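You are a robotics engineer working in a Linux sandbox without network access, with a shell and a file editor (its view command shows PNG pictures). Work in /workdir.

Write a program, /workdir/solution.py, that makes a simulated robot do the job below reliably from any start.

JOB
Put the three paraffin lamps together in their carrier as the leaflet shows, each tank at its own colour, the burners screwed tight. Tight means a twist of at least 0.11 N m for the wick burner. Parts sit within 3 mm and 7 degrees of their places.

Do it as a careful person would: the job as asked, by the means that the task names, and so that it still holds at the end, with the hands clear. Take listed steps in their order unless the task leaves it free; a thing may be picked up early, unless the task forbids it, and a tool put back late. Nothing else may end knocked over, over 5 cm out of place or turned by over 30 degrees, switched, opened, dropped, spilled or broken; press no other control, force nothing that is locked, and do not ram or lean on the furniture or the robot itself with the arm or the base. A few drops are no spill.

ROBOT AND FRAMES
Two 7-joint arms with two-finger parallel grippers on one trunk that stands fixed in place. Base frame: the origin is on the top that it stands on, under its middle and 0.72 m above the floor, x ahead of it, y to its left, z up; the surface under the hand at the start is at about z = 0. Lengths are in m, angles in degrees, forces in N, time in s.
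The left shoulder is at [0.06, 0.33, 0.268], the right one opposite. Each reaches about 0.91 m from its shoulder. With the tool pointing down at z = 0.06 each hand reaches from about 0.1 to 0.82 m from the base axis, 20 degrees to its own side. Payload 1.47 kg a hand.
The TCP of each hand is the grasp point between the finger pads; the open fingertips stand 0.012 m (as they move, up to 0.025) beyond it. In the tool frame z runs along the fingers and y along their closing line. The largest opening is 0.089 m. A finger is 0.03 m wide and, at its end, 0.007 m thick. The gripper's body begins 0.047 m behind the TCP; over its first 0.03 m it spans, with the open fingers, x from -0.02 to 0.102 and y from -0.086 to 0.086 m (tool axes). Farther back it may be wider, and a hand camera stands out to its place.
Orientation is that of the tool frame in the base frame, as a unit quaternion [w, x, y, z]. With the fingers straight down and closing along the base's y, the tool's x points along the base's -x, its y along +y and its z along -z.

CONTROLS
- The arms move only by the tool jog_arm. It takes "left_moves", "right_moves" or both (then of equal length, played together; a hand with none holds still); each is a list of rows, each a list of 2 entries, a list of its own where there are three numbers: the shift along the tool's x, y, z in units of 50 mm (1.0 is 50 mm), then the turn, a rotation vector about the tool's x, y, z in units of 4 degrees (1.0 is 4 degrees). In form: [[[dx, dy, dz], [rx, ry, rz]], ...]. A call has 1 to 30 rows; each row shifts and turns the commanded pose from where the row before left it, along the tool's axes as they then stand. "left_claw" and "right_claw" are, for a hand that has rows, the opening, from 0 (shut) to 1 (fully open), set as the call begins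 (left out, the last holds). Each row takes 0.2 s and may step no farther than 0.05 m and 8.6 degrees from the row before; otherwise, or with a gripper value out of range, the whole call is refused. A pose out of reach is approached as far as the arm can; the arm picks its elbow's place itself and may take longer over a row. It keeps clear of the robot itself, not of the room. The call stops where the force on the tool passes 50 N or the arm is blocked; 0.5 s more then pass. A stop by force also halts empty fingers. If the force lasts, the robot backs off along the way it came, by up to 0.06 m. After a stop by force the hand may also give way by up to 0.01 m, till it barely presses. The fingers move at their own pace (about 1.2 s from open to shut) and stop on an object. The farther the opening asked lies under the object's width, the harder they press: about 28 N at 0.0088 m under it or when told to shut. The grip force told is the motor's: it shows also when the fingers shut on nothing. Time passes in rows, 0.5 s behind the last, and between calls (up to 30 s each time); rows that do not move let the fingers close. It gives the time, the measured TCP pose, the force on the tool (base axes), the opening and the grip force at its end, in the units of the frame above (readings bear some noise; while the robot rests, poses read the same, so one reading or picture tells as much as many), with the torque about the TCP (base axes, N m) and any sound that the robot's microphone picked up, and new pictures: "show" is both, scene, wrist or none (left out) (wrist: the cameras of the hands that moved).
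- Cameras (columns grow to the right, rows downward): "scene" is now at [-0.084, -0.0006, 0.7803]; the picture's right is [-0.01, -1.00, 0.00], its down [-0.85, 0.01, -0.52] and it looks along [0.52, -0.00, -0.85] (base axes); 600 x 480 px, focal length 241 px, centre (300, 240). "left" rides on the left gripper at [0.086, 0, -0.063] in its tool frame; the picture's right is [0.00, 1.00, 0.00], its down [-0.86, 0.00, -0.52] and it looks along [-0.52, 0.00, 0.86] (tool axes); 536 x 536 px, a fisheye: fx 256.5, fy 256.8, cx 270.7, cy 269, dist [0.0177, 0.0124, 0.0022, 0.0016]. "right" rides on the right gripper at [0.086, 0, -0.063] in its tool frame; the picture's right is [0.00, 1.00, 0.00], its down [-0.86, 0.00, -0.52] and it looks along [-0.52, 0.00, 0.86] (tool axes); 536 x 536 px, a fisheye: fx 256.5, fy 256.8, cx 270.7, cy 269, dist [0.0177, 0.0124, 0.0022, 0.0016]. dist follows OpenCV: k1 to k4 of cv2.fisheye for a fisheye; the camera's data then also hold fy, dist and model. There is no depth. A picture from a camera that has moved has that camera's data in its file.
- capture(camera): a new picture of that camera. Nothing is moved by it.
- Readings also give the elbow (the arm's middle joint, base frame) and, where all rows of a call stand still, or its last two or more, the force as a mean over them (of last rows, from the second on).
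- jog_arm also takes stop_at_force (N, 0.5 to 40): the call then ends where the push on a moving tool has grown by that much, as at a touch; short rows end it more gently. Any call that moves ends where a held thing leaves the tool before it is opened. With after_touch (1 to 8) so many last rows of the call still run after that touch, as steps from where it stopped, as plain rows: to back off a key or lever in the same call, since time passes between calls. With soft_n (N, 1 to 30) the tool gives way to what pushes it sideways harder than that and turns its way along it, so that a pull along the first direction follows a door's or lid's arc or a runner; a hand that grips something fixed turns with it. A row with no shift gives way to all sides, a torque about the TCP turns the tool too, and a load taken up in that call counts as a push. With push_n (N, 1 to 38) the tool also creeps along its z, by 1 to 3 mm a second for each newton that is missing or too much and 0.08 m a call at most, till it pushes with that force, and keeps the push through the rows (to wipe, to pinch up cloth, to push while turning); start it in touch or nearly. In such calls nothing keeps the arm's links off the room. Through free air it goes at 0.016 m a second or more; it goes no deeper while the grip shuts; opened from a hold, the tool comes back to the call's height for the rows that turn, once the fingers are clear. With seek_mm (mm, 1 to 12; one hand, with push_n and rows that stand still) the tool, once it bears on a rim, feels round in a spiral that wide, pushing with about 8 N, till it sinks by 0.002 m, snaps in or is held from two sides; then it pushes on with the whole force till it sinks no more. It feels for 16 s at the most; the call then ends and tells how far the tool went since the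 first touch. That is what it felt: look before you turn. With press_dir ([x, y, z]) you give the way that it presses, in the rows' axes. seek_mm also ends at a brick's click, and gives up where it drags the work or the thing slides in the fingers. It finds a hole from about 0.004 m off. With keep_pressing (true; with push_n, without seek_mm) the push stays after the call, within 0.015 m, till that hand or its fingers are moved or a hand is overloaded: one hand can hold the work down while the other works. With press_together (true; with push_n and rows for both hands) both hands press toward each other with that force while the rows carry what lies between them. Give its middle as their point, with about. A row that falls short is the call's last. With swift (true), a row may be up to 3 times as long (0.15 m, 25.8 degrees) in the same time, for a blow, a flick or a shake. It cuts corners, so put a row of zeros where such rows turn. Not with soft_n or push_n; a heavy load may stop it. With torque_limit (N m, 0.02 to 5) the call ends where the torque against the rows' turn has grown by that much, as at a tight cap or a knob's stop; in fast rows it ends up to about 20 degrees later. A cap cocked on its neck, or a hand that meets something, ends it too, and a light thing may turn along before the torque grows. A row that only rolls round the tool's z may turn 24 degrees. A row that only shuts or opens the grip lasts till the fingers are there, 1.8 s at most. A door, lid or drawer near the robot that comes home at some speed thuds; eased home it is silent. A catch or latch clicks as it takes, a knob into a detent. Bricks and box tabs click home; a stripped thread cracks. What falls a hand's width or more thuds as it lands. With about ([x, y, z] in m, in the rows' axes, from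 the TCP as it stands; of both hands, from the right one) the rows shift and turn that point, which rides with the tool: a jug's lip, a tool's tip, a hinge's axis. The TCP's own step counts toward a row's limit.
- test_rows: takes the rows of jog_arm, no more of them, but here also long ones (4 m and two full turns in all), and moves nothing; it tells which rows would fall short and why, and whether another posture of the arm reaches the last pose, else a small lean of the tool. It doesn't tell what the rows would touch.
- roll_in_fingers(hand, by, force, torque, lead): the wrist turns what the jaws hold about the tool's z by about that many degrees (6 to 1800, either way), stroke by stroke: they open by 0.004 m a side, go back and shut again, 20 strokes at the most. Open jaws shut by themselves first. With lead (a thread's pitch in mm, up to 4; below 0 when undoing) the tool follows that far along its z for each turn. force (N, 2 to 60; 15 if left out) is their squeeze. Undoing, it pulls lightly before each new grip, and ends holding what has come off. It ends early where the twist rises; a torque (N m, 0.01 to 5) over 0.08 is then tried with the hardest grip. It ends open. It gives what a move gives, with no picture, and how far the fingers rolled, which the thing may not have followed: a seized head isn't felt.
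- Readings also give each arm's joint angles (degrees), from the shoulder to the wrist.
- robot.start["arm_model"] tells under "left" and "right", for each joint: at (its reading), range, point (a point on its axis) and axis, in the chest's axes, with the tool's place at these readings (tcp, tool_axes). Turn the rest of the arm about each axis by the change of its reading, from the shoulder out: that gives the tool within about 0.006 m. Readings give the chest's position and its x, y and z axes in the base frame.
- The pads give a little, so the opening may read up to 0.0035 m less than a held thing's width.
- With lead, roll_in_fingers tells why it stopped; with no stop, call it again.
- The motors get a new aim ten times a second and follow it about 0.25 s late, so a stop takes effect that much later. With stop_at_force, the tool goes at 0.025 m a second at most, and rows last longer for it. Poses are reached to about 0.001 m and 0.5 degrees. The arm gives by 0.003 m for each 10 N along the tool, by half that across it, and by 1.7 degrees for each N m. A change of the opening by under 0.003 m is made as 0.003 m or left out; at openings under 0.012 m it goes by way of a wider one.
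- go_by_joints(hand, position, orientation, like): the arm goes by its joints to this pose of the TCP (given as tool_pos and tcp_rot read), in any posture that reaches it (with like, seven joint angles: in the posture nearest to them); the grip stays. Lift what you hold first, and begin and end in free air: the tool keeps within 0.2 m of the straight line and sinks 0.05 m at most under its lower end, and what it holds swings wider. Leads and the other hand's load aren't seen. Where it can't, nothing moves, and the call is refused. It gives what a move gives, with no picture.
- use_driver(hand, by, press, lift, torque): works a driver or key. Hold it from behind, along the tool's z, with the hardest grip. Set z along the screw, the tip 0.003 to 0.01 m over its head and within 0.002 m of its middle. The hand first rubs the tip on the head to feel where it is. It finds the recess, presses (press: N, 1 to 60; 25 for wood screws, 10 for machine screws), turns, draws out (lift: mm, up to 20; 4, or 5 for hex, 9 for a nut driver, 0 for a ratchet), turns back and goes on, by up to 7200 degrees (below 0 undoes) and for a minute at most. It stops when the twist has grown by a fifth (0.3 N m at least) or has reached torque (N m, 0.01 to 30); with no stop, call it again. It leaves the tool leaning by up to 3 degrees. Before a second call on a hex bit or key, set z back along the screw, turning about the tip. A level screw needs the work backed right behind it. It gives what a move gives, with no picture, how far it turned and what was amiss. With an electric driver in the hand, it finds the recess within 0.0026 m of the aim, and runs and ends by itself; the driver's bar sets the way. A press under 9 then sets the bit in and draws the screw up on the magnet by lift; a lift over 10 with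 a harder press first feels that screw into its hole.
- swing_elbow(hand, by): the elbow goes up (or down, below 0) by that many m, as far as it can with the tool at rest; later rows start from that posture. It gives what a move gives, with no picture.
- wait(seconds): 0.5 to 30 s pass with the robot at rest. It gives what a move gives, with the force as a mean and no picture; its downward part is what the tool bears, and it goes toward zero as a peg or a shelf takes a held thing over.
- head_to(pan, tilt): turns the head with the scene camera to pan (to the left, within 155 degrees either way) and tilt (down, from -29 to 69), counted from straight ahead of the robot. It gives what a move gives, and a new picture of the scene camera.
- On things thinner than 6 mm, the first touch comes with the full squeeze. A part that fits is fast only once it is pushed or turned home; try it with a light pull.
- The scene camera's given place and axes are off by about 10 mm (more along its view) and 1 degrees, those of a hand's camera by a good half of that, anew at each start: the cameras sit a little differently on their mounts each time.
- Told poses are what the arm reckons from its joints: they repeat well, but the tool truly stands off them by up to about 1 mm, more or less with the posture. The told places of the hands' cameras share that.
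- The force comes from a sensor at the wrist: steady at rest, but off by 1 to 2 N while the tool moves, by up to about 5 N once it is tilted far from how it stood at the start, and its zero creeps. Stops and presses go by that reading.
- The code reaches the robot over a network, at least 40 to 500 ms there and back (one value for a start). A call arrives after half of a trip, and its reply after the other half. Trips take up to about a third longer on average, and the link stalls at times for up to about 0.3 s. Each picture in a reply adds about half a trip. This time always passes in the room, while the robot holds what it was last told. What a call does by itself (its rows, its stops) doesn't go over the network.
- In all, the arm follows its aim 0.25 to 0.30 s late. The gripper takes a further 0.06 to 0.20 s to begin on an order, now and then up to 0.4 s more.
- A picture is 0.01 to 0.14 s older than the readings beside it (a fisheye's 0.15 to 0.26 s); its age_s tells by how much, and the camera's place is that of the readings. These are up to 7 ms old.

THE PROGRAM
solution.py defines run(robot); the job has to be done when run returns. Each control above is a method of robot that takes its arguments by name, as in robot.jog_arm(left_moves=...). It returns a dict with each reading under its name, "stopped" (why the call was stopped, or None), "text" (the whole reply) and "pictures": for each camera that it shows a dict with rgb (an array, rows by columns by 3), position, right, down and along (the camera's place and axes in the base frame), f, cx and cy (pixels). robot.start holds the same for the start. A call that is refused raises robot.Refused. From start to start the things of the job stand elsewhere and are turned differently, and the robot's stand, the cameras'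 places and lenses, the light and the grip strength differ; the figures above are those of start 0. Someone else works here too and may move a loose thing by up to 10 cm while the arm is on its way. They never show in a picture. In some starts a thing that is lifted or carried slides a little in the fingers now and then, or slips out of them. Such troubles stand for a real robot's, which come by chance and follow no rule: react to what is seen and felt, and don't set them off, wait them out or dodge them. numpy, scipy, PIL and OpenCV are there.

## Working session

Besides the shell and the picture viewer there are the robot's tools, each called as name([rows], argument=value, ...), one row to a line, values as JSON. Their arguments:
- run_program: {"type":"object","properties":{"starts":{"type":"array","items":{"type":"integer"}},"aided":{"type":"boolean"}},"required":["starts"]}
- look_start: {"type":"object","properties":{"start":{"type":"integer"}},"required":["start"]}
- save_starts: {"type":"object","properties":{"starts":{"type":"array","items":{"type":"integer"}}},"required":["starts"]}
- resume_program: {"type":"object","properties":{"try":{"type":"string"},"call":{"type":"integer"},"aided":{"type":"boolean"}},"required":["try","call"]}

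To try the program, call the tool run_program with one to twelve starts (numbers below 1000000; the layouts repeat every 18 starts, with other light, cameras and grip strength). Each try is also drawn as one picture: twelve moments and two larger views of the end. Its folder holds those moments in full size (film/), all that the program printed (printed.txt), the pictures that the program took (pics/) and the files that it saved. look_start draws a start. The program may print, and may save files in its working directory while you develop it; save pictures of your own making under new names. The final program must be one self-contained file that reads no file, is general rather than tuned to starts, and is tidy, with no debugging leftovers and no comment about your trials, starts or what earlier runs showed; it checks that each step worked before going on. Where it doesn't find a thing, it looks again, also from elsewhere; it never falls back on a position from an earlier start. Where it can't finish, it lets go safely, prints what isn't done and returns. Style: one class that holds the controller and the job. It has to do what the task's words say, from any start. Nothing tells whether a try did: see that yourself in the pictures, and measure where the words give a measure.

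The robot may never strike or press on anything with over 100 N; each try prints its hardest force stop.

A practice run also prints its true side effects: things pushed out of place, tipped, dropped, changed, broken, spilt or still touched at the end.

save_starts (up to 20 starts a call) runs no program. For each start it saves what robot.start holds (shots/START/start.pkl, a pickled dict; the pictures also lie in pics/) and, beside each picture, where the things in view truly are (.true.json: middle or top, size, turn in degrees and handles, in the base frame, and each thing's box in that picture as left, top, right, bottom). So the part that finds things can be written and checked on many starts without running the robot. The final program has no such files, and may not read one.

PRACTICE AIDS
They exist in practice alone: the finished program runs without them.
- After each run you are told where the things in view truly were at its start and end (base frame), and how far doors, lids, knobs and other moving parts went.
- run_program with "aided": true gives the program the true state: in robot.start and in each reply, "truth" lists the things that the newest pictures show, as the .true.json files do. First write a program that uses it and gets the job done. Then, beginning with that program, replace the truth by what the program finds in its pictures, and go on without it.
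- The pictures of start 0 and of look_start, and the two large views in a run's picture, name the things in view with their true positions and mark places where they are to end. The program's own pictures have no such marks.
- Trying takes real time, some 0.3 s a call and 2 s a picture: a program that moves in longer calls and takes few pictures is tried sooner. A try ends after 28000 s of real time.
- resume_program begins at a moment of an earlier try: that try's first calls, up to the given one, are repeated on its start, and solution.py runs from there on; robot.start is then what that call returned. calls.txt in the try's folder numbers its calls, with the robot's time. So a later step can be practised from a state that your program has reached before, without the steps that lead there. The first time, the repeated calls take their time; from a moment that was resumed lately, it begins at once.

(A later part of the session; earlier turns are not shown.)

```bash
cd /workdir; cat src/c_motion.py
```

```text
class LampJob:
    """The controller and the job."""

    def __init__(self, robot):
        self.robot = robot
        self.reading = robot.start
        self.random = np.random.default_rng(0)
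        self.arms = {hand: self.build_arm(hand) for hand in HANDS}
        self.things = [Record(kind="stand", pose=np.eye(4))]
        self.held = {hand: None for hand in HANDS}
        self.correction = {hand: np.eye(4) for hand in HANDS}

    # Readings and commands

    def command(self, name, **arguments):
        reply = getattr(self.robot, name)(**arguments)
        if "left_tool_pos" in reply:
            self.reading = reply
        return reply

    def tool(self, hand):
        w, x, y, z = self.reading[hand + "_tcp_rot"]
        return nudge(np.r_[self.reading[hand + "_tool_pos"], Rotation.from_quat([x, y, z, w]).as_rotvec()])

    def joints(self, hand):
        return np.radians(self.reading[hand + "_joint angles"])

    def opening(self, hand):
        return float(np.clip(self.reading[hand + "_gripper_width"], 0, FULL_OPENING))

    def set_opening(self, hand, opening):
        self.command("jog_arm", **{hand + "_moves": [[[0, 0, 0], [0, 0, 0]]],
                                   hand + "_claw": float(np.clip(opening / FULL_OPENING, 0, 1))})

    def glide(self, hand, goal, step=0.02, **options):
        """Move the tool in a straight line. Tells whether it got there without being stopped."""
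        start = self.tool(hand)
        way = invert(start) @ goal
        swing = np.degrees(Rotation.from_matrix(way[:3, :3]).magnitude())
        count = int(np.clip(max(np.linalg.norm(way[:3, 3]) / step, swing / 6) + 1, 1, 30))
        poses = [blend(start, goal, i / count) for i in range(count + 1)]
        steps = [invert(a) @ b for a, b in zip(poses, poses[1:])]
        rows = [[(s[:3, 3] / 0.05).tolist(), (Rotation.from_matrix(s[:3, :3]).as_rotvec(degrees=True) / 4).tolist()]
                for s in steps]
        return not self.command("jog_arm", **{hand + "_moves": rows}, **options)["stopped"]

    # Kinematics

    def build_arm(self, hand):
        """Joint twists, balls that fill the links, and a table of postures to start searches from."""
        model, chest = self.robot.start["arm_model"][hand], np.array(self.robot.start["chest position"])
        points, axes = np.array(model["point"]) + chest, unit(np.array(model["axis"], float))
        twists = np.zeros((7, 4, 4))
        twists[:, :3, :3] = np.cross(np.eye(3), axes[:, None])
        twists[:, :3, 3] = -np.cross(axes, points)
        tool = shift(*(np.array(model["tcp"]) + chest))
        tool[:3, :3] = Rotation.from_matrix(np.array(model["tool_axes"]).T).as_matrix()
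        shoulder, elbow, wrist, flange = points[[1, 3, 4, 6]]
        upper, fore = unit(points[2] - shoulder), axes[4] * np.sign((wrist - elbow) @ axes[4])
        a, b, c = axes[[1, 3, 5]] * np.array([[1], [-1], [-1]]) * (1 if hand == "right" else -1)
        bend = wrist - 0.3425 * fore
        spine = [(shoulder * [1, 1, 0], 0, 0), (shoulder, 0, 0.05), (shoulder + 0.065 * a, 1, 0.052),
                 (shoulder + 0.06 * a + 0.118 * upper, 2, 0.052), (shoulder + 0.11 * upper - 0.005 * a, 2, 0.052),
                 (shoulder + 0.21 * upper, 2, 0.046),
                 (0.4 * elbow + 0.6 * (shoulder + 0.255 * upper) - 0.014 * b, 3, 0.046), (elbow - 0.017 * b, 3, 0.046), (elbow + 0.068 * b, 3, 0.045),
                 (bend + 0.098 * fore + 0.062 * b, 4, 0.043), (bend + 0.09 * fore, 4, 0.045), (bend + 0.185 * fore, 4, 0.042),
                 (wrist + 0.05 * c - 0.085 * fore, 5, 0.033), (wrist + 0.048 * c, 5, 0.039), (wrist - 0.022 * c, 5, 0.042),
                 (flange - 0.1 * tool[:3, 2] - 0.006 * c, 6, 0.047), (flange, 6, 0.042)]
        balls = np.array([(*point, 1, radius + 0.005, link) for (p, _, _), (q, link, radius) in zip(spine, spine[1:])
                          for point in np.linspace(q, p, int(np.linalg.norm(q - p) / 0.045) + 1, endpoint=False)])
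        arm = Record(at=np.radians(model["at"]), limits=np.radians(model["range"]).T, points=points, axes=axes,
                     twists=twists, tool=tool, balls=balls[:, :4], radii=balls[:, 4], link=balls[:, 5].astype(int))
        seeds = self.random.normal([0, -0.2, 0, 2.1, 0, 1.3, 0], [1.2, 0.7, 0.7, 0.6, 0.9, 0.7, 0], (40000, 7))
        arm.seeds = seeds[np.all((seeds > arm.limits[0]) & (seeds < arm.limits[1]), 1)]
        arm.seed_tools = self.links(arm, arm.seeds)[:, 7] @ tool
        arm.seed_tree = cKDTree(np.c_[arm.seed_tools[:, :3, 3], 0.25 * arm.seed_tools[:, :3, 2]])
        return arm

    @staticmethod
    def links(arm, postures):
        """How each link has moved from the model's posture, for a batch of postures."""
        frames = np.tile(np.eye(4), (len(postures), 8, 1, 1))
        for j, twist in enumerate(arm.twists):
            a = (postures[:, j] - arm.at[j])[:, None, None]
            frames[:, j + 1] = frames[:, j] @ (np.eye(4) + np.sin(a) * twist + (1 - np.cos(a)) * (twist @ twist))
        return frames

    def solve(self, arm, goals, postures, rounds=14):
        """Damped inverse kinematics for a batch. Gives the postures and which of them reach their goals."""
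        for _ in range(rounds):
            frames = self.links(arm, postures)
            tools = frames[:, 7] @ arm.tool
            axes = np.einsum("njab,jb->nja", frames[:, :7, :3, :3], arm.axes)
            points = np.einsum("njab,jb->nja", frames[:, :7, :3, :3], arm.points) + frames[:, :7, :3, 3]
            twist = np.cross(tools[:, :3, :3], goals[:, :3, :3], axis=1).sum(2) / 2
            error = np.c_[goals[:, :3, 3] - tools[:, :3, 3], 0.3 * twist]
            jacobian = np.concatenate([np.cross(axes, tools[:, None, :3, 3] - points), 0.3 * axes], 2)
            normal = jacobian.transpose(0, 2, 1) @ jacobian + 2e-4 * np.eye(6)
            step = (jacobian @ np.linalg.solve(normal, error[..., None]))[..., 0]
            step *= 0.4 / np.maximum(np.abs(step).max(1, keepdims=True), 0.4)
            postures = np.clip(postures + step, arm.limits[0] + 0.03, arm.limits[1] - 0.03)
        return postures, np.abs(tools - goals).max((1, 2)) < 5e-4

    def seeds(self, hand, goals, count):
        arm = self.arms[hand]
        index = arm.seed_tree.query(np.c_[goals[:, :3, 3], 0.25 * goals[:, :3, 2]], count - 1)[1]
        present = np.broadcast_to(self.joints(hand), (len(goals), 1, 7))
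        postures = np.concatenate([arm.seeds[index], present], 1)
        tools = (self.links(arm, postures.reshape(-1, 7))[:, 7] @ arm.tool).reshape(len(goals), count, 4, 4)
        along = np.einsum("ksab,ka->ksb", tools[..., :3, :2], goals[:, :3, 0])
        roll = np.arctan2(along[..., 1], along[..., 0]) * np.sign(arm.axes[6] @ arm.tool[:3, 2])
        postures[..., 6] = (postures[..., 6] + roll + np.pi) % (2 * np.pi) - np.pi
        return postures.reshape(-1, 7)

    # Keeping clear

    def solids(self, without=()):
        """Everything on and around the table that isn't in a hand."""
        loose = [t for t in self.things if not any(t is u for u in (*without, *self.held.values()))]
        return [solid for thing in loose for solid in placed(thing.pose, SHAPES[thing.kind])]

    def hand_balls(self, hand, opening=None):
        """Balls that fill the gripper and what it holds, in the tool frame."""
        balls = gripper_balls(self.opening(hand) if opening is None else opening)
        part = self.held[hand]
        if part is None:
            return balls
        load = [(*apply(part.grip @ s.pose, point), s.half.min()) for s in SHAPES[part.kind]
                for point in np.array(np.meshgrid(*[np.unique([h, 0, -h]) for h in s.half - s.half.min()])).reshape(3, -1).T]
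        return np.vstack([balls, load])

    def robot_balls(self, hand):
        """Balls that fill an arm and its gripper as they stand, in the base frame."""
        arm, balls = self.arms[hand], gripper_balls(self.opening(hand))
        frames = self.links(arm, self.joints(hand)[None])[0]
        return np.vstack([np.c_[np.einsum("mab,mb->ma", frames[arm.link, :3], arm.balls), arm.radii],
                          np.c_[apply(self.tool(hand), balls[:, :3]), balls[:, 3]]])

    def off_other_arm(self, hand, centres):
        balls = self.robot_balls(OTHER[hand])
        balls = balls[balls[:, 3] > 0.01]
        squares = (centres ** 2).sum(-1)[..., None] - 2 * centres @ balls[:, :3].T + (balls[:, :3] ** 2).sum(1)
        return (np.sqrt(np.maximum(squares, 0)) - balls[:, 3]).min(-1) - 0.015

    def hand_gaps(self, hand, tools, balls, solids):
        """Free space around each ball of the hand, for a batch of tool poses."""
        centres = np.einsum("nab,mb->nma", tools[:, :3, :3], balls[:, :3]) + tools[:, None, :3, 3]
        return np.minimum(distance(centres, solids, 0.07), self.off_other_arm(hand, centres)) - balls[:, 3]

    def arm_gaps(self, hand, frames, solids):
        """Free space around the moving links, toward the room, the other arm and the arm's own trunk."""
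        arm = self.arms[hand]
        centres = np.einsum("nmab,mb->nma", frames[:, arm.link, :3], arm.balls)
        moving, inner, outer = arm.link > 0, arm.link <= 2, arm.link >= 5
        gaps = np.minimum(distance(centres[:, moving], solids, 0.12), self.off_other_arm(hand, centres[:, moving]))
        bulk = gripper_balls(FULL_OPENING)
        bulk = bulk[bulk[:, 3] > 0.01]
        tools = frames[:, 7] @ arm.tool
        ends = np.concatenate([centres[:, outer], bulk[:, :3] @ tools[:, :3, :3].transpose(0, 2, 1) + tools[:, None, :3, 3]], 1)
        own = (np.linalg.norm(ends[:, :, None] - centres[:, None, inner], axis=3) - arm.radii[inner]).min(2)
        return np.c_[gaps - arm.radii[moving], own - np.r_[arm.radii[outer], bulk[:, 3] + 0.008]]

    def rate(self, hand, paths, balls, solids, margin=0.001, tries=14):
        """Best postures for each candidate path of tool poses, and its cost (infinite where it can't be done)."""
        arm, paths = self.arms[hand], np.array(paths)
        count, length = paths.shape[:2]
        gaps = self.hand_gaps(hand, paths.reshape(-1, 4, 4), balls, solids).reshape(count, -1)
        scale = np.tile(0.002 + 0.3 * balls[:, 3], length)
        costs = np.where(gaps.min(1) > margin, 3 * np.exp(-np.maximum(gaps, 0) / scale).max(1), np.inf)
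        costs += 0.2 * np.exp(-np.maximum(gaps, 0) / scale).sum(1) / length
        best = np.zeros((count, length, 7))
        free = np.flatnonzero(np.isfinite(costs))
        if len(free) == 0:
            return best, costs
        postures, chain, strain = self.seeds(hand, paths[free, 0], tries), [], 0
        for i in range(length):
            postures, reached = self.solve(arm, np.repeat(paths[free, i], tries, 0), postures, 8 if i else 16)
            room = self.arm_gaps(hand, self.links(arm, postures), solids).min(1)
            slack = np.minimum(postures - arm.limits[0], arm.limits[1] - postures)
            here = (6 * np.exp(-np.maximum(room, 0) / 0.015) + 4 * np.exp(-slack / 0.08).sum(1)
                    + 0.3 * postures[:, 2] ** 2 + 0.1 * postures[:, 4] ** 2 + 2 * np.exp(-(postures[:, 5] / 0.3) ** 2))
            strain = np.maximum(strain, np.where(reached & (room > 0.004) & (slack.min(1) > 0.05), here, np.inf))
            chain.append(postures)
        strain = strain + 0.12 * np.abs(chain[0] - self.joints(hand)) @ [2, 2, 2, 2, 2, 2, 1]
        pick = np.arange(len(free)) * tries + strain.reshape(-1, tries).argmin(1)
        best[free], costs[free] = np.stack(chain, 1)[pick], costs[free] + strain[pick]
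        return best, costs

    def route(self, hand, goal, samples):
        """Postures that lead to the goal posture by straight moves of the joints, or None."""
        arm, solids, balls = self.arms[hand], self.solids(), self.hand_balls(hand)
        start = self.joints(hand)

        def gaps(postures):
            frames = self.links(arm, postures)
            tools = frames[:, 7] @ arm.tool
            return np.c_[self.hand_gaps(hand, tools, balls, solids), self.arm_gaps(hand, frames, solids)], tools

        end_gaps, ends = gaps(np.array([start, goal]))
        steepest = angle(ends[:, :3, 2], -UP).max() + (15 if self.held[hand] else 60)

        def is_free(a, b):
            postures = np.linspace(a, b, int(np.abs(b - a).max() / 0.03) + 2)
            room, tools = gaps(postures)
            away = np.abs(postures[:, None] - [start, goal]).max(2)[..., None]
            needed = np.minimum(0.018, (end_gaps - 0.002 + 0.02 * away).min(1))
            return np.all(room > needed) and angle(tools[:, :3, 2], -UP).max() < steepest

        if is_free(start, goal):
            return [goal]
        shares = np.r_[0, 1, 0, 1, self.random.uniform(0, 1, samples)]
        spread = np.r_[0, 0, 0, 0, self.random.uniform(0, 0.12, samples)]
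        lifts = np.r_[0.06, 0.06, 0.15, 0.15, self.random.uniform(0.03, 0.3, samples)]
        seeds = start + shares[:, None] * (goal - start) + 5 * spread[:, None] * self.random.normal(size=(len(shares), 7))
        goals = self.links(arm, seeds)[:, 7] @ arm.tool
        for pose, share, wide, lift in zip(goals, shares, spread, lifts):
            line = blend(ends[0], ends[1], share)
            axis = np.cross(pose[:3, 2], line[:3, 2])
            pose[:] = nudge(np.r_[0, 0, 0, unit(axis) * np.radians(angle(pose[:3, 2], line[:3, 2]))]) @ pose
            pose[:3, 3] = line[:3, 3] + lift * UP + wide * self.random.normal(size=3) * [1, 1, 0]
        postures, reached = self.solve(arm, goals, seeds)
        nodes = np.vstack([start, goal, postures[reached & (gaps(postures)[0].min(1) > 0.01)]])
        lengths = np.linalg.norm((nodes[:, None] - nodes) * [1, 1, 1, 1, 0.7, 0.7, 0.3], axis=2) + 0.3
        cleared = {(0, 1): False}
        for _ in range(4 * samples):
            for (i, j), free in cleared.items():
                if not free:
                    lengths[i, j] = lengths[j, i] = 0
            before, way = dijkstra(lengths, indices=1, return_predecessors=True)[1], [0]
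            while before[way[-1]] >= 0:
                way.append(before[way[-1]])
            if len(way) == 1:
                break
            for edge in (tuple(sorted(pair)) for pair in zip(way, way[1:])):
                if edge not in cleared:
                    cleared[edge] = is_free(*nodes[list(edge)])
                if not cleared[edge]:
                    break
            else:
                return list(nodes[way[1:]])
        return None

    def travel(self, hand, goal):
        """Go to a posture through free air, in hops short enough to stay on the checked way."""
        arm = self.arms[hand]
        for samples in (30, 100, 200):
            way = self.route(hand, goal, samples)
            if way is None:
                continue
            try:
                for a, b in zip([self.joints(hand)] + way, way):
                    hops = int(np.max(np.abs(b - a) / [1, 0.8, 1, 0.8, 1.2, 1, 2.6])) + 1
                    for posture in np.linspace(a, b, hops + 1)[1:]:
                        pose = self.links(arm, posture[None])[0, 7] @ arm.tool
                        x, y, z, w = Rotation.from_matrix(pose[:3, :3]).as_quat().tolist()
                        if self.command("go_by_joints", hand=hand, position=pose[:3, 3].tolist(), orientation=[w, x, y, z],
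                                        like=np.degrees(posture).tolist())["stopped"]:
                            return False
                return True
            except self.robot.Refused:
                continue
        return False

    def go_to_best(self, hand, poses, penalties=0.0, margin=0.012):
        """Go to the most convenient of several tool poses. Gives its index, or None."""
        postures, costs = self.rate(hand, [[pose] for pose in poses], self.hand_balls(hand), self.solids(), margin)
        costs = costs + penalties
        for i in np.argsort(costs)[:4]:
            if np.isfinite(costs[i]) and self.travel(hand, postures[i, 0]):
                return i
        return None

    def park(self, hand):
        """Raise an arm out of the other's way, with its shoulder turned to the back."""
        posture = np.r_[PARKED, self.joints(hand)[6]]
        return np.abs(posture - self.joints(hand))[[1, 3, 5]].max() < 0.05 or self.travel(hand, posture)
```

```bash
cd /workdir; cat src/d_vision.py
```

```text
    # Seeing

    def make_view(self, hand, picture):
        """A wrist picture with its camera, its colour maps and how far it sees past the robot itself."""
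        told = shift(*picture["position"])
        told[:3, :3] = Rotation.from_matrix(np.array([picture["right"], picture["down"], picture["along"]]).T).as_matrix()
        rgb = np.ascontiguousarray(picture["rgb"], np.uint8)
        view = Record(hand=hand, told=told, pose=told @ self.correction[hand], tool=told @ invert(CAMERA_MOUNT),
                      lens=np.r_[picture["dist"][::-1], 1], focal=np.array([picture["f"], picture["fy"]]),
                      centre=np.array([picture["cx"], picture["cy"]]), rgb=rgb, maps=colour_maps(rgb),
                      robot=np.vstack([self.robot_balls(h) for h in HANDS]))
        self.shade(view)
        return view

    @staticmethod
    def shade(view):
        rows, columns = view.rgb.shape[:2]
        view.coverage = None
        view.range = np.zeros((rows, columns), np.float32)
        cv2.circle(view.range, (columns // 2, rows // 2), int(0.53 * columns), 9.0, -1)
        view.range[:5] = view.range[-5:] = view.range[:, :5] = view.range[:, -5:] = 0
        offsets, radii = view.robot[:, :3] - view.pose[:3, 3], view.robot[:, 3]
        lengths = np.linalg.norm(offsets, axis=1)
        across = unit(np.cross(offsets, view.pose[:3, 0]))
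        around = np.linspace(0, 2 * np.pi, 16, endpoint=False)[:, None, None]
        rims = offsets + 1.2 * radii[:, None] * (np.cos(around) * across + np.sin(around) * np.cross(unit(offsets), across))
        pixels = project(view, rims + view.pose[:3, 3]).round().astype(np.int32)
        shown = (lengths > 1.5 * radii) & (angle(offsets, view.pose[:3, 2]) < 85)
        for i in sorted(np.flatnonzero(shown), key=lambda i: -lengths[i]):
            cv2.fillConvexPoly(view.range, pixels[:, i].copy(), float(lengths[i]))

    def is_visible(self, view, points, without=()):
        """Which points a view shows, past the robot and the other things."""
        eye = view.pose[:3, 3]
        lengths, rays = np.linalg.norm(points - eye, axis=1), unit(points - eye)
        column, row = np.clip(project(view, points).round().astype(int), 0, len(view.range) - 1).T
        visible = lengths < view.range[row, column]
        for thing in self.things:
            if thing.kind != "room" and not any(thing is other for other in without):
                away = thing.pose[:3, 3] - eye
                near = np.flatnonzero(visible & (away @ away - (rays @ away) ** 2 < mesh(thing.kind).radius ** 2))
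                if len(near):
                    hits = depths(thing.kind, -away @ thing.pose[:3, :3], rays[near] @ thing.pose[:3, :3])
                    visible[near] = hits.min(1) > lengths[near] - 0.002
        return visible

    def borders(self, thing, pose, views, reach):
        """For each view, the visible outline of a thing at this pose and the borders found near it."""
        for view in views:
            points, outward, colours = outline(thing.kind, apply(invert(pose), view.pose[:3, 3]))
            points, outward = apply(pose, points), outward @ pose[:3, :3].T
            seen = self.is_visible(view, points, [thing]) if len(points) else []
            if np.sum(seen) > 5:
                points, outward, colours = points[seen], outward[seen], colours[seen]
                yield view, points, outward, colours, *find_borders(view, points, outward, colours, reach)

    def likeness(self, thing, pose, views, doubt=20.0):
        """The share of a thing's visible outline that the views bear out. The doubt counts as so many points missed."""
        found, total = 0.0, doubt
        for *_, colours, offsets, clear, _ in self.borders(thing, pose, views, 0.002):
            faint = colours == COLOURS.index("glass")
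            found += np.sum(clear * np.exp(-(offsets / np.where(faint, 4, 1.3)) ** 2) * np.where(faint, 0.5, 1))
            total += np.sum(np.where(faint, 0.5, 1))
        return found / total

    def fit(self, thing, pose, views, spread, reaches, pivot=None, calibrate=None):
        """Refine a pose until the thing's outline lies on the borders in the views.

        The spread tells how far the pose may be off, in millimetres along and degrees about the axes of the pivot.
        With a hand to calibrate, the place of its camera is refined along with it.
        """
        if pivot is None:
            pivot = shift(*apply(pose, UP * LOOKS[thing.kind].middle) if thing.kind in LOOKS else pose[:3, 3])
        prior = np.r_[np.multiply(spread, np.repeat([0.001, np.pi / 180], 3)), np.repeat([0.008, 0.012], 3)] ** -2.0
        first, moved = invert(pivot) @ pose, np.zeros(12)
        for reach in reaches:
            rows = []
            for view, points, outward, colours, offsets, clear, pixel in self.borders(thing, pose, views, reach / 1000):
                slopes = [np.c_[outward @ frame[:3, :3], np.cross(points - frame[:3, 3], outward) @ frame[:3, :3]]
                          for frame in (shift(*(pivot[:3, :3] @ moved[:3])) @ pivot, view.pose)]
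                noise = pixel * np.where(colours == COLOURS.index("glass"), 5, 1)
                rows.append(np.c_[slopes[0], slopes[1] * -float(view.hand == calibrate), offsets * pixel, clear, noise])
            if not rows:
                break
            rows = np.vstack(rows)
            slopes, (misses, clear, noise), step = rows[:, :12], rows[:, 12:].T, np.zeros(12)
            for tolerance in (0.5, 0.3, 0.15):
                weights = clear / noise ** 2 / (1 + ((misses - slopes @ step) / (tolerance * reach / 1000 + 0.4 * noise)) ** 2) ** 2
                step = np.linalg.solve((slopes.T * weights) @ slopes + np.diag(prior), (slopes.T * weights) @ misses - prior * moved)
            moved += step
            pose = pivot @ nudge(moved) @ first
            if calibrate:
                self.correction[calibrate] = self.correction[calibrate] @ nudge(step[6:])
                for view in views:
                    view.pose = view.told @ self.correction[view.hand]
        return pose

    def best_fit(self, thing, poses, views, spread, reach=10):
        """The likeness and the refined pose of the best of several guesses."""
        for keep, reaches in ((5, (reach, 0.7 * reach)), (2, (5, 4, 3)), (1, (2, 1.5, 1))):
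            poses = [self.fit(thing, pose, views, spread, reaches) for pose in poses]
            poses = sorted(poses, key=lambda pose: -self.likeness(thing, pose, views, 150 * len(views)))[:keep]
        return self.likeness(thing, poses[0], views), poses[0]

    def views_of(self, point, views, count=3):
        """The nearest views that show a point."""
        def remoteness(view):
            probes = np.asarray(point) + 0.02 * np.array([[1, 0, 0], [0, 1, 0], [-1, 0, 0], [0, -1, 0]])
            fixed = [thing for thing in self.things if thing.kind not in ("leaflet", "stand")]
            return np.linalg.norm(point - view.pose[:3, 3]) + 0.3 * np.sum(~self.is_visible(view, probes, fixed))
        ranked = sorted(((remoteness(view), i) for i, view in enumerate(views)))
        return [views[i] for far, i in ranked[:count] if far < 0.9]

    def from_above(self, views, colour, height):
        """How much of a colour the views see at one height over each cell of the floor plan, and how well they see it."""
        points = np.dstack([FLOOR_PLAN, np.full(FLOOR_PLAN.shape[:2], height)])
        total, weights = np.zeros((2, *points.shape[:2]), np.float32)
        for view in views:
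            if view.coverage is None:
                eye, coarse = view.pose[:3, 3], (points * [1, 1, 0] + 0.03 * UP)[1::3, 1::3]
                small = [thing for thing in self.things if thing.kind not in ("leaflet", "stand")]
                seen = self.is_visible(view, coarse.reshape(-1, 3), small).reshape(coarse.shape[:2])
                seen &= self.on_table(eye + (coarse - eye) * eye[2] / (eye[2] - 0.03))
                view.coverage = seen * (1 + (np.linalg.norm(coarse - eye, axis=2) / 0.35) ** 2) ** -3
            weight = cv2.resize(view.coverage, points.shape[1::-1])
            total += weight * sample(view.maps[COLOURS.index(colour)], project(view, points))
            weights += weight
        return total / (weights + 1e-6), ramp(weights, 0.003, 0.02)

    def on_table(self, points):
        if self.room.pose is None:
            return np.ones(points.shape[:-1], bool)
        return np.all(np.abs(apply(invert(self.room.pose), points)[..., :2] - [0.035, 0]) < [0.41, 0.595], -1)

    def find_carrier(self, views):
        """The carrier's pose from its three coloured strips, or None."""
        found = []
        for view in views:
            plans = [np.multiply(*self.from_above([view], paint, 0.0285)) for paint in PAINTS]
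            scores = np.array([sum(np.minimum(patch_mean(plan, (-0.052, -0.034), (y - 0.029, y + 0.029), yaw), 0.5)
                                   - patch_mean(plan, (-0.07, -0.016), (y - 0.04, y + 0.04), yaw)
                                   for plan, y in zip(plans, POCKETS.values())) for yaw in range(-40, 41, 8)])
            yaw, *cell = np.unravel_index(scores.argmax(), scores.shape)
            guess = shift(*FLOOR_PLAN[tuple(cell)]) @ turn("z", 8 * yaw - 40)
            likeness, pose = self.best_fit(self.carrier, [guess], [view], [10, 10, 0.3, 0.1, 0.1, 5])
            if likeness > 0.25 and scores.max() > 0.35:
                found.append((np.linalg.norm(pose[:3, 3] - view.pose[:3, 3]) - likeness, pose))
        return min(found, key=lambda pair: pair[0])[1] if found else None

    def find_board(self, kind, views):
        """The rack or the rail, by the reddish hue of the board that it stands on. It is looked for on its side."""
        hue, seen = self.from_above(views, "board", 0.008)
        local = apply(invert(self.room.pose), np.dstack([FLOOR_PLAN, 0 * hue]))
        plan = seen * np.clip(hue - np.median(hue[seen > 0.5]) - 0.05, -0.06, 0.06)
        plan *= local[..., 1] * (1 if kind == "rack" else -1) > 0.15
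        board, yaws = SHAPES[kind][0], heading(self.room.pose[:3, 0]) + np.arange(-30, 31, 3)
        scores = np.array([patch_mean(plan, *(board.pose[:2, 3, None] + np.outer(board.half[:2], [-1, 1])), yaw) for yaw in yaws])
        yaw, *cell = np.unravel_index(scores.argmax(), scores.shape)
        thing = Record(kind=kind, pose=shift(*FLOOR_PLAN[tuple(cell)]) @ turn("z", yaws[yaw]))
        close = self.views_of(apply(thing.pose, [0, 0.05, 0.04]), views, 5)
        thing.likeness, thing.pose = self.best_fit(thing, [thing.pose], close, [10, 10, 0.1, 0.1, 0.1, 5], 15)
        return thing

    def find_parts(self, kind, views, without=(), tries=6):
        """Parts of a kind that the views show and that aren't known yet, the likeliest first."""
        look, spots, found = LOOKS[kind], [], []
        others = [t for t in self.things if t.kind in LOOKS and not any(t is u for u in without)]
        for height in (0.022, 0.055) if kind == "burner" else (0.7 * look.middle + 0.005,):
            plan, seen = self.from_above(views, look.colour, height)
            if kind == "chimney":
                tinted = [t for t in self.things if t.kind in ("carrier", "leaflet", "burner") or t.kind.endswith("tank")]
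                solids = [solid for thing in tinted for solid in placed(thing.pose, SHAPES[thing.kind])]
                seen *= distance(np.dstack([FLOOR_PLAN, 0 * plan + 0.01]), solids) > 0.012
            near, wide = [ndimage.gaussian_filter(plan * seen, size / CELL) / (ndimage.gaussian_filter(seen, size / CELL) + 1e-6)
                          for size in (look.size, 2.5 * look.size)]
            self.dbg = (plan, seen, near - wide)
            spots += [np.r_[spot, height] for spot in peaks(seen * (near - wide - 0.01), tries, 0.02)]
        for spot in spots:
            thing, close = Record(kind=kind), self.views_of(spot, views)
            if close and all(np.linalg.norm(middle(other)[:2] - spot[:2]) > 0.015 for other in others):
                poses = [p for p in resting_poses(kind, spot[:2], 0.011 if spot[2] > 0.05 else 0.004)
                         if kind != "burner" or (p[2, 2] > 0.9) == (spot[2] > 0.05)]
                thing.likeness, thing.pose = self.best_fit(thing, poses, close, [8, 8, 4, 8, 8, 15])
                found.append(thing)
        found.sort(key=lambda thing: -thing.likeness)
        return [thing for i, thing in enumerate(found)
                if all(np.linalg.norm(middle(thing) - middle(other)) > 0.025 for other in found[:i] + others)]
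```

```bash
cd /workdir; cat dev/t_log.py; cat dev/t_collect.py; cat dev/pv.py; cat dev/tsurvey.py; cat dev/mock.py; cat dev/data.py; cat dev/draw.py
```

```text
    # dev
import pickle, time, sys
sys.path.insert(0,'/workdir/dev')
from truth import things as true_things
np.set_printoptions(precision=4,suppress=True,linewidth=200)
def layout_of(st):
    def score(i):
        tr=true_things(i); return sum(min(np.abs(np.array(t['centre'])-u['centre']).sum() for u in tr) for t in st['truth'])
    return min(range(18),key=score)
class Logged(LampJob):
    def __init__(s,robot):
        s.log=open('log.txt','w'); s.t0=time.time(); s.spent={}; s.ncall=0
        super().__init__(robot)
    def note(s,*a): print(*a,file=s.log); s.log.flush()
    def command(s,name,**k):
        t=time.time(); c=s.reading['clock']; h=k.get('hand') or k.get('camera') or ('left' if 'left_moves' in k else 'right')
        try: o=super().command(name,**k)
        except s.robot.Refused as e:
            s.note('REFUSED',name,h,'from',s.reading[h+'_joint angles'],'to',np.round(k.get('like',[]),1).tolist(),np.round(k.get('position',[]),3),str(e)[:300],'real %.1f'%(time.time()-t)); s.spent.setdefault('refused',[]).append(time.time()-t); raise
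        s.ncall+=1; s.spent.setdefault(name,[]).append(time.time()-t)
        r=s.reading; extra={a:b for a,b in k.items() if a not in('hand','position','orientation','like','camera') and not a.endswith('_moves')}
        s.note(s.ncall,'%.1f'%r['clock'],name,h,*( [] if name=='capture' else [r[h+'_tool_pos'],np.round(r[h+'_joint angles']).astype(int).tolist(),'w',r[h+'_gripper_width'],'F',r[h+'_contact_force'],extra or '','like '+str(np.round(k['like']).astype(int).tolist()) if 'like' in k else '']),'real %.1f'%(time.time()-t),o.get('stopped') or '')
        if o.get('stopped') and 'as much as was asked' not in o['stopped'] and name!='roll_in_fingers': print('STOPPED',s.ncall,name,o['stopped'])
        return o
    def summary(s):
        print('real',round(time.time()-s.t0),'sim',s.reading['clock'],{k:(len(v),round(sum(v))) for k,v in s.spent.items()},[(k,v) for k,v in s.reading.items() if 'so far' in k])
KIND={'tank':'tank','burner':'burner','dome':'dome','reflector':'reflector','chimney':'chimney','carrier':'carrier'}
class Collect(Logged):
    def snap(s,hand,tag):
        o=s.command('capture',camera=hand); pic=dict(o['pictures'][hand]); pic['png']=cv2.imencode('.png',pic.pop('rgb'))[1]
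        s.shots.append(dict(pic=pic,hand=hand,tag=tag,truth=o.get('truth'),reading={k:v for k,v in s.reading.items() if k not in('pictures','arm_model','truth','text')}))
    def run(s):
        st=s.robot.start; s.shots=[]
        lay=layout_of(st)
        print('layout',lay); tr=true_things(lay)
        for h in HANDS:
            pic=dict(st['pictures'][h]); pic['png']=cv2.imencode('.png',pic.pop('rgb'))[1]
            s.shots.append(dict(pic=pic,hand=h,tag='start',truth=st.get('truth'),reading={k:v for k,v in st.items() if k not in('pictures','arm_model','truth','text')}))
        car=[t for t in tr if 'carrier' in t['name']][0]['centre']; C=shift(car[0],car[1])
        SHAPES['blob']=[rod(0.035,0,0.06)]; SHAPES['big']=[rod(0.055,0,0.05)]
        s.things=[Record(kind='room',pose=C),Record(kind='carrier',pose=C),Record(kind='leaflet',pose=C@shift(0.13,0)),Record(kind='rail',pose=C@shift(0.039,-0.402)),Record(kind='rack',pose=C@shift(0.04,0.29))]
        parts=[]; extra=[]
        for t in tr:
            k=[v for n,v in KIND.items() if n in t['name']]
            if not k or k[0]=='carrier' or 'board' in t['name']: continue
            k=k[0]; x,y,z=t['centre']; up=t['tilt']<30 and k in('chimney','reflector','dome')
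            s.things.append(Record(kind=k if up else 'big' if k=='chimney' else 'blob',pose=shift(x,y,max(0,t['foot_top_z'][0])),name=k,top=t['foot_top_z'][1])); parts.append(s.things[-1])
        for h in HANDS:
            T=s.tool(h)
            if T[2,3]<0.33: s.glide(h,shift(z=0.33-T[2,3])@T,0.04)
        for h in HANDS:
            t0=time.time(); side=1 if h=='left' else -1
            s.park(OTHER[h])
            for i,(yaws,pitch,at) in enumerate([((0,),0,(0.02,0,0.13)),((70,90,110),0,(0,0.0,0.11)),((-70,-90,-110),0,(0,0.0,0.11)),((150,180,-150),0,(0.04,0,0.10)),((0,20,-20),15,(0.03,0,0.27))]):
                r=s.go_to_best(h,[C@shift(-0.043,0,0.028)@turn('z',y)@DOWNWARD@turn('y',pitch)@shift(*-np.array(at)) for y in yaws],margin=0.02)
                if r is None: print('no cal',i)
                else: s.snap(h,f'cal{i}')
            for i,(x,y,yaws) in enumerate([(0.02,0.30,(60,90,120)),(0.25,0.38,(-30,0,30)),(-0.02,0.42,(150,180,210)),(0.1,0.33,(-60,-90,-120))]):
                r=s.go_to_best(h,[C@shift(x,side*y,0.29)@turn('z',side*yaw)@DOWNWARD@turn('y',p) for yaw in yaws for p in(0,12)],margin=0.02)
                if r is None: print('no survey',i)
                else: s.snap(h,f'survey{i}')
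            for n,p in enumerate(parts):
                if (p.pose[1,3]>C[1,3])!=(h=='left') and abs(p.pose[1,3]-C[1,3])>0.1 or abs(p.pose[1,3]-C[1,3])<=0.1 and (p.name in('tank','burner'))!=(h=='left'): continue
                if p.name=='reflector' and abs(p.pose[0,3]-C[0,3]-0.039)>0.04: continue
                used=[]
                for j in range(2):
                    cand=[(y,pt) for y in range(0,360,30) for pt in(0,20,-20) if all(60<=abs((y-u+180)%360-180)<=130 for u in used)]
                    r=s.go_to_best(h,[shift(*p.pose[:2,3],p.top)@turn('z',y)@DOWNWARD@turn('y',pt)@shift(-0.01,0,-0.07) for y,pt in cand],[abs(pt)/10 for y,pt in cand])
                    if r is None: s.note('no view',p.name,p.pose[:3,3]); continue
                    used.append(cand[r][0]); s.snap(h,f'{p.name}{n}')
                    for t in s.shots[-1]['truth']:
                        if any(k in t['name'] for k in('tank','wick','dome','glass')) and min(np.hypot(*(q.pose[:2,3]-t['centre'][:2])) for q in parts+extra)>0.008:
                            print('moved',t['name'],t['centre'],t['yaw'],t['tilt'],'at call',s.ncall,s.shots[-1]['tag']); parts2=Record(kind='blob' if 'glass' not in t['name'] else 'chimney',pose=shift(*t['centre'][:2]),name='x',top=0); s.things.append(parts2); extra.append(parts2)
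        s.summary()
        pickle.dump(dict(layout=lay,shots=s.shots,start={k:v for k,v in st.items() if k!='pictures'}),open('data.pkl','wb'))
def run(robot): Collect(robot).run()
from data import *
exec(src('a','b','c','d'),globals())
import time
CAL=pickle.load(open('/workdir/dev/cal.pkl','rb'))
def setup(n,cal=True):
    D=load(n)
    class R: start=D['start']
    j=LampJob(R)
    if cal:
        for h in HANDS: j.correction[h]=nudge(CAL[n,h][:6])
    V=[]
    for s in D['shots']:
        j.reading=s['reading']; v=j.make_view(s['hand'],s['pic']); v.tag=s['tag']; v.truth=s['truth'] or []; V.append(v)
    j.car=[t for v in V for t in v.truth if t['name']=='lamp carrier'][0]['centre']; j.layout=D['layout']
    return j,V
PAL=[(255,255,255),(255,255,255),(255,255,255),(0,255,255),(0,255,255),(0,255,0),(255,0,255),(0,255,255),(255,0,0),(0,0,255)]
def overlay(j,thing,pose,view,size=0.05,px=330,centre=None):
    P=apply(pose,[0,0,0.02]) if centre is None else centre; uv=project(view,P); r=size*256/np.linalg.norm(P-view.pose[:3,3]); k=px/(2*r)
    M=np.array([[k,0,px/2-k*uv[0]],[0,k,px/2-k*uv[1]]]); im=cv2.warpAffine(view.rgb,M,(px,px),flags=cv2.INTER_CUBIC).clip(0,255).astype(np.uint8)
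    for _,points,outward,colours,off,clear,pix in j.borders(thing,pose,[view],0.002):
        for p,c,cl in zip(project(view,points)@M[:,:2].T+M[:,2],colours,clear): cv2.circle(im,tuple(np.round(p*8).astype(int)),8,PAL[c] if cl>0.3 else (90,90,90),-1,cv2.LINE_AA,3)
    return im
def kind_of(t):
    n=t['name']
    if 'rail' in n or 'rack' in n or 'board' in n: return None
    return n.split()[0]+' tank' if 'tank' in n else 'burner' if 'wick' in n else 'dome' if 'dome' in n else 'chimney' if 'glass' in n else 'reflector' if 'reflector' in n else None
def true_pose(t):
    k=kind_of(t); T=shift(t['centre'][0],t['centre'][1],t['foot_top_z'][0])
    if 'tank' in k: T=T@turn('z',t['yaw']+90)@shift(-0.005)
    return T
def closeups(V,kind):
    out={}
    for v in V:
        if v.tag.startswith(kind): out.setdefault(v.tag,[]).append(v)
    for tag,vs in out.items():
        ts=[t for t in vs[-1].truth if kind_of(t) and kind in kind_of(t)]
        if ts:
            t=min(ts,key=lambda t:np.linalg.norm(t['centre']-vs[-1].tool[:3,3]))
            if np.linalg.norm(t['centre']-vs[-1].tool[:3,3])<0.13: yield t,vs
from pv import *
for n in map(int,sys.argv[1:]):
    j,V=setup(n,False); t0=time.time()
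    j.carrier=Record(kind='carrier'); j.room=Record(pose=None)
    P=j.find_carrier(V[:2])
    print('==',n,'carrier',None if P is None else ((P[:3,3]-[*j.car[:2],0])*1e3).round(1),None if P is None else round(heading(P[:3,0]),1),round(time.time()-t0,1))
    if P is None: P=shift(*j.car[:2])
    P=shift(*P[:2,3])@turn('z',heading(P[:3,0]))
    j.carrier.pose=P; j.room=Record(kind='room',pose=P); j.things+=[j.room,j.carrier,Record(kind='leaflet',pose=P@shift(0.133))]
    for h in HANDS:
        vs=[v for v in V if v.hand==h and v.tag[:3] in('cal','sur','sta')]
        P=j.fit(j.carrier,j.carrier.pose,vs,[10,10,0.01,0.01,0.01,3],[30,20,12,8,5,3,2,1,1],calibrate=h)
        for v in V: v.pose=v.told@j.correction[v.hand]
        j.carrier.pose=P; c=j.correction[h]
        print('  cal',h,(np.r_[c[:3,3],Rotation.from_matrix(c[:3,:3]).as_rotvec()]-CAL[n,h][:6]).round(4)*1e3,((P[:3,3]-[*j.car[:2],0])*1e3).round(1),round(heading(P[:3,0]),2),round(j.likeness(j.carrier,P,vs),2))
    j.room.pose=P; j.things[-1].pose=P@shift(0.133)
    vs=[v for v in V if v.tag[:3] in('sur','sta') or v.tag=='cal4']
    for v in vs: j.shade(v)
    lf=j.things[-1]; l,L=j.best_fit(lf,[lf.pose],vs,[10,10,.1,.1,2,3],15); d=invert(P)@L; print('  leaflet',round(l,2),(d[:3,3]*1e3).round(1),Rotation.from_matrix(d[:3,:3]).as_rotvec(degrees=True).round(1))
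    for k in('rack','rail'):
        b=j.find_board(k,vs); j.things.append(b); print('  ',k,(invert(P)@b.pose)[:2,3].round(3),round(heading(b.pose[:3,0]),1),round(b.likeness,2),round(time.time()-t0,1))
    T=[t for v in V[:2]+vs for t in v.truth if kind_of(t)]
    for k in[p+' tank' for p in PAINTS]+['burner','dome','chimney']:
        F=j.find_parts(k,vs,tries=2 if 'tank' in k else 6); need=1 if 'tank' in k else 3; s=''
        for i,f in enumerate(F[:need+2]):
            cen=apply(f.pose,[0.005,0,0.023] if 'tank' in k else [0,0,dict(burner=.03,dome=.0125,chimney=.048)[k]])
            t=min([t for t in T if kind_of(t)==k],key=lambda t:np.linalg.norm(t['centre']-cen)); e=np.linalg.norm(t['centre']-cen)*1e3
            s+=' | %s%.2f e%.0f t%.0f/%d'%('' if (e<12)==(i<need) else '!!',f.likeness,e,angle(f.pose[:3,2],UP),t['tilt'])+(' y%.0f'%((heading(f.pose[:3,0])-t['yaw']-90+180)%360-180) if 'tank' in k and i==0 else '')
        j.things+=F[:need]; print('  ',k,s,round(time.time()-t0,1),flush=True)
    plan,seen,dog=j.dbg; sh=lambda m,a,b:np.repeat((ramp(m,a,b)*255).astype(np.uint8)[...,None],3,2)
    A=[sh(plan*(seen>0.3),0.3,0.8),sh(dog*seen,0,0.08)]
    for t in T:
        if kind_of(t)=='chimney': cv2.circle(A[1],tuple(((np.array(t['centre'][:2])-FLOOR_PLAN[0,0])/CELL).astype(int)[::-1].tolist()),12,(255,0,0),1)
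    save(f'plan{n}.png',label(np.hstack(A)[::-1,::-1],n))
import pickle,numpy as np
from scipy.spatial.transform import Rotation
class Mock:
    class Refused(Exception): pass
    def __init__(s,n):
        s.start=pickle.load(open(f'/workdir/shots/{n}/start.pkl','rb')); s.r={k:v for k,v in s.start.items() if k!='pictures'}; s.n=0
    def go_by_joints(s,hand,position,orientation,like):
        s.n+=1; s.r=dict(s.r); s.r[hand+'_tool_pos']=position; s.r[hand+'_tcp_rot']=orientation; s.r[hand+'_joint angles']=np.round(like,1).tolist(); return s.r
    def jog_arm(s,**k):
        s.n+=1; s.r=dict(s.r)
        for h in('left','right'):
            if h+'_claw' in k: s.r[h+'_gripper_width']=k[h+'_claw']*0.089
            if h+'_moves' not in k: continue
            T=s.job.tool(h); q=s.job.joints(h)[None]
            for d,r in k[h+'_moves']:
                M=np.eye(4); M[:3,3]=np.array(d)*0.05; M[:3,:3]=Rotation.from_rotvec(np.array(r)*4,degrees=True).as_matrix(); T=T@M; q,_=s.job.solve(s.job.arms[h],T[None],q,6)
            x,y,z,w=Rotation.from_matrix(T[:3,:3]).as_quat(); s.r[h+'_tool_pos']=T[:3,3].tolist(); s.r[h+'_tcp_rot']=[w,x,y,z]; s.r[h+'_joint angles']=np.degrees(q[0]).round(1).tolist()
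        return s.r
    def capture(s,camera): return {'pictures':{camera:dict(rgb=np.zeros((2,2,3),np.uint8))}}
import sys; sys.path.insert(0,'/workdir/dev')
from draw import *
STARTS=[19,20,21,23,24,26,27,28,30,31,33,35]
def load(n):
    D=pickle.load(open(f'/workdir/runs/011_start{n}/data.pkl','rb'))
    for s in D['shots']: s['pic']['rgb']=cv2.imdecode(s['pic'].pop('png'),1)
    return D
import pickle,glob,json,sys,os
import numpy as np, cv2
np.set_printoptions(precision=4,suppress=True,linewidth=200)
def src(*names):
    return ''.join(open(f).read() for f in sorted(glob.glob('/workdir/src/[a-z]_*.py')) if not names or os.path.basename(f)[0] in names)
def save(name,rgb): cv2.imwrite('/workdir/view/'+name,np.ascontiguousarray(rgb[:,:,::-1]))
def wire(s):
    if s.round:
        a=np.linspace(0,2*np.pi,40); L=[np.c_[np.cos(a)*s.half[0],np.sin(a)*s.half[0],np.full(40,z)] for z in(-s.half[2],s.half[2])]
    else:
        L=[];t=np.linspace(-1,1,30)
        for k in range(3):
            for a in(-1,1):
                for b in(-1,1): L.append(np.roll(np.c_[t,np.full(30,a),np.full(30,b)],k,1)*s.half)
    return [l@s.pose[:3,:3].T+s.pose[:3,3] for l in L]
def grid(ims,cols):
    H=max(i.shape[0] for i in ims);W=max(i.shape[1] for i in ims)
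    ims=[cv2.copyMakeBorder(np.ascontiguousarray(i),0,H-i.shape[0],0,W-i.shape[1],0) for i in ims]
    while len(ims)%cols: ims.append(ims[0]*0)
    return np.vstack([np.hstack(ims[i:i+cols]) for i in range(0,len(ims),cols)])
def label(im,t,y=12,c=(255,255,0)):
    im=np.ascontiguousarray(im); cv2.putText(im,str(t),(2,y),0,0.42,(0,0,0),3); cv2.putText(im,str(t),(2,y),0,0.42,c,1); return im
```

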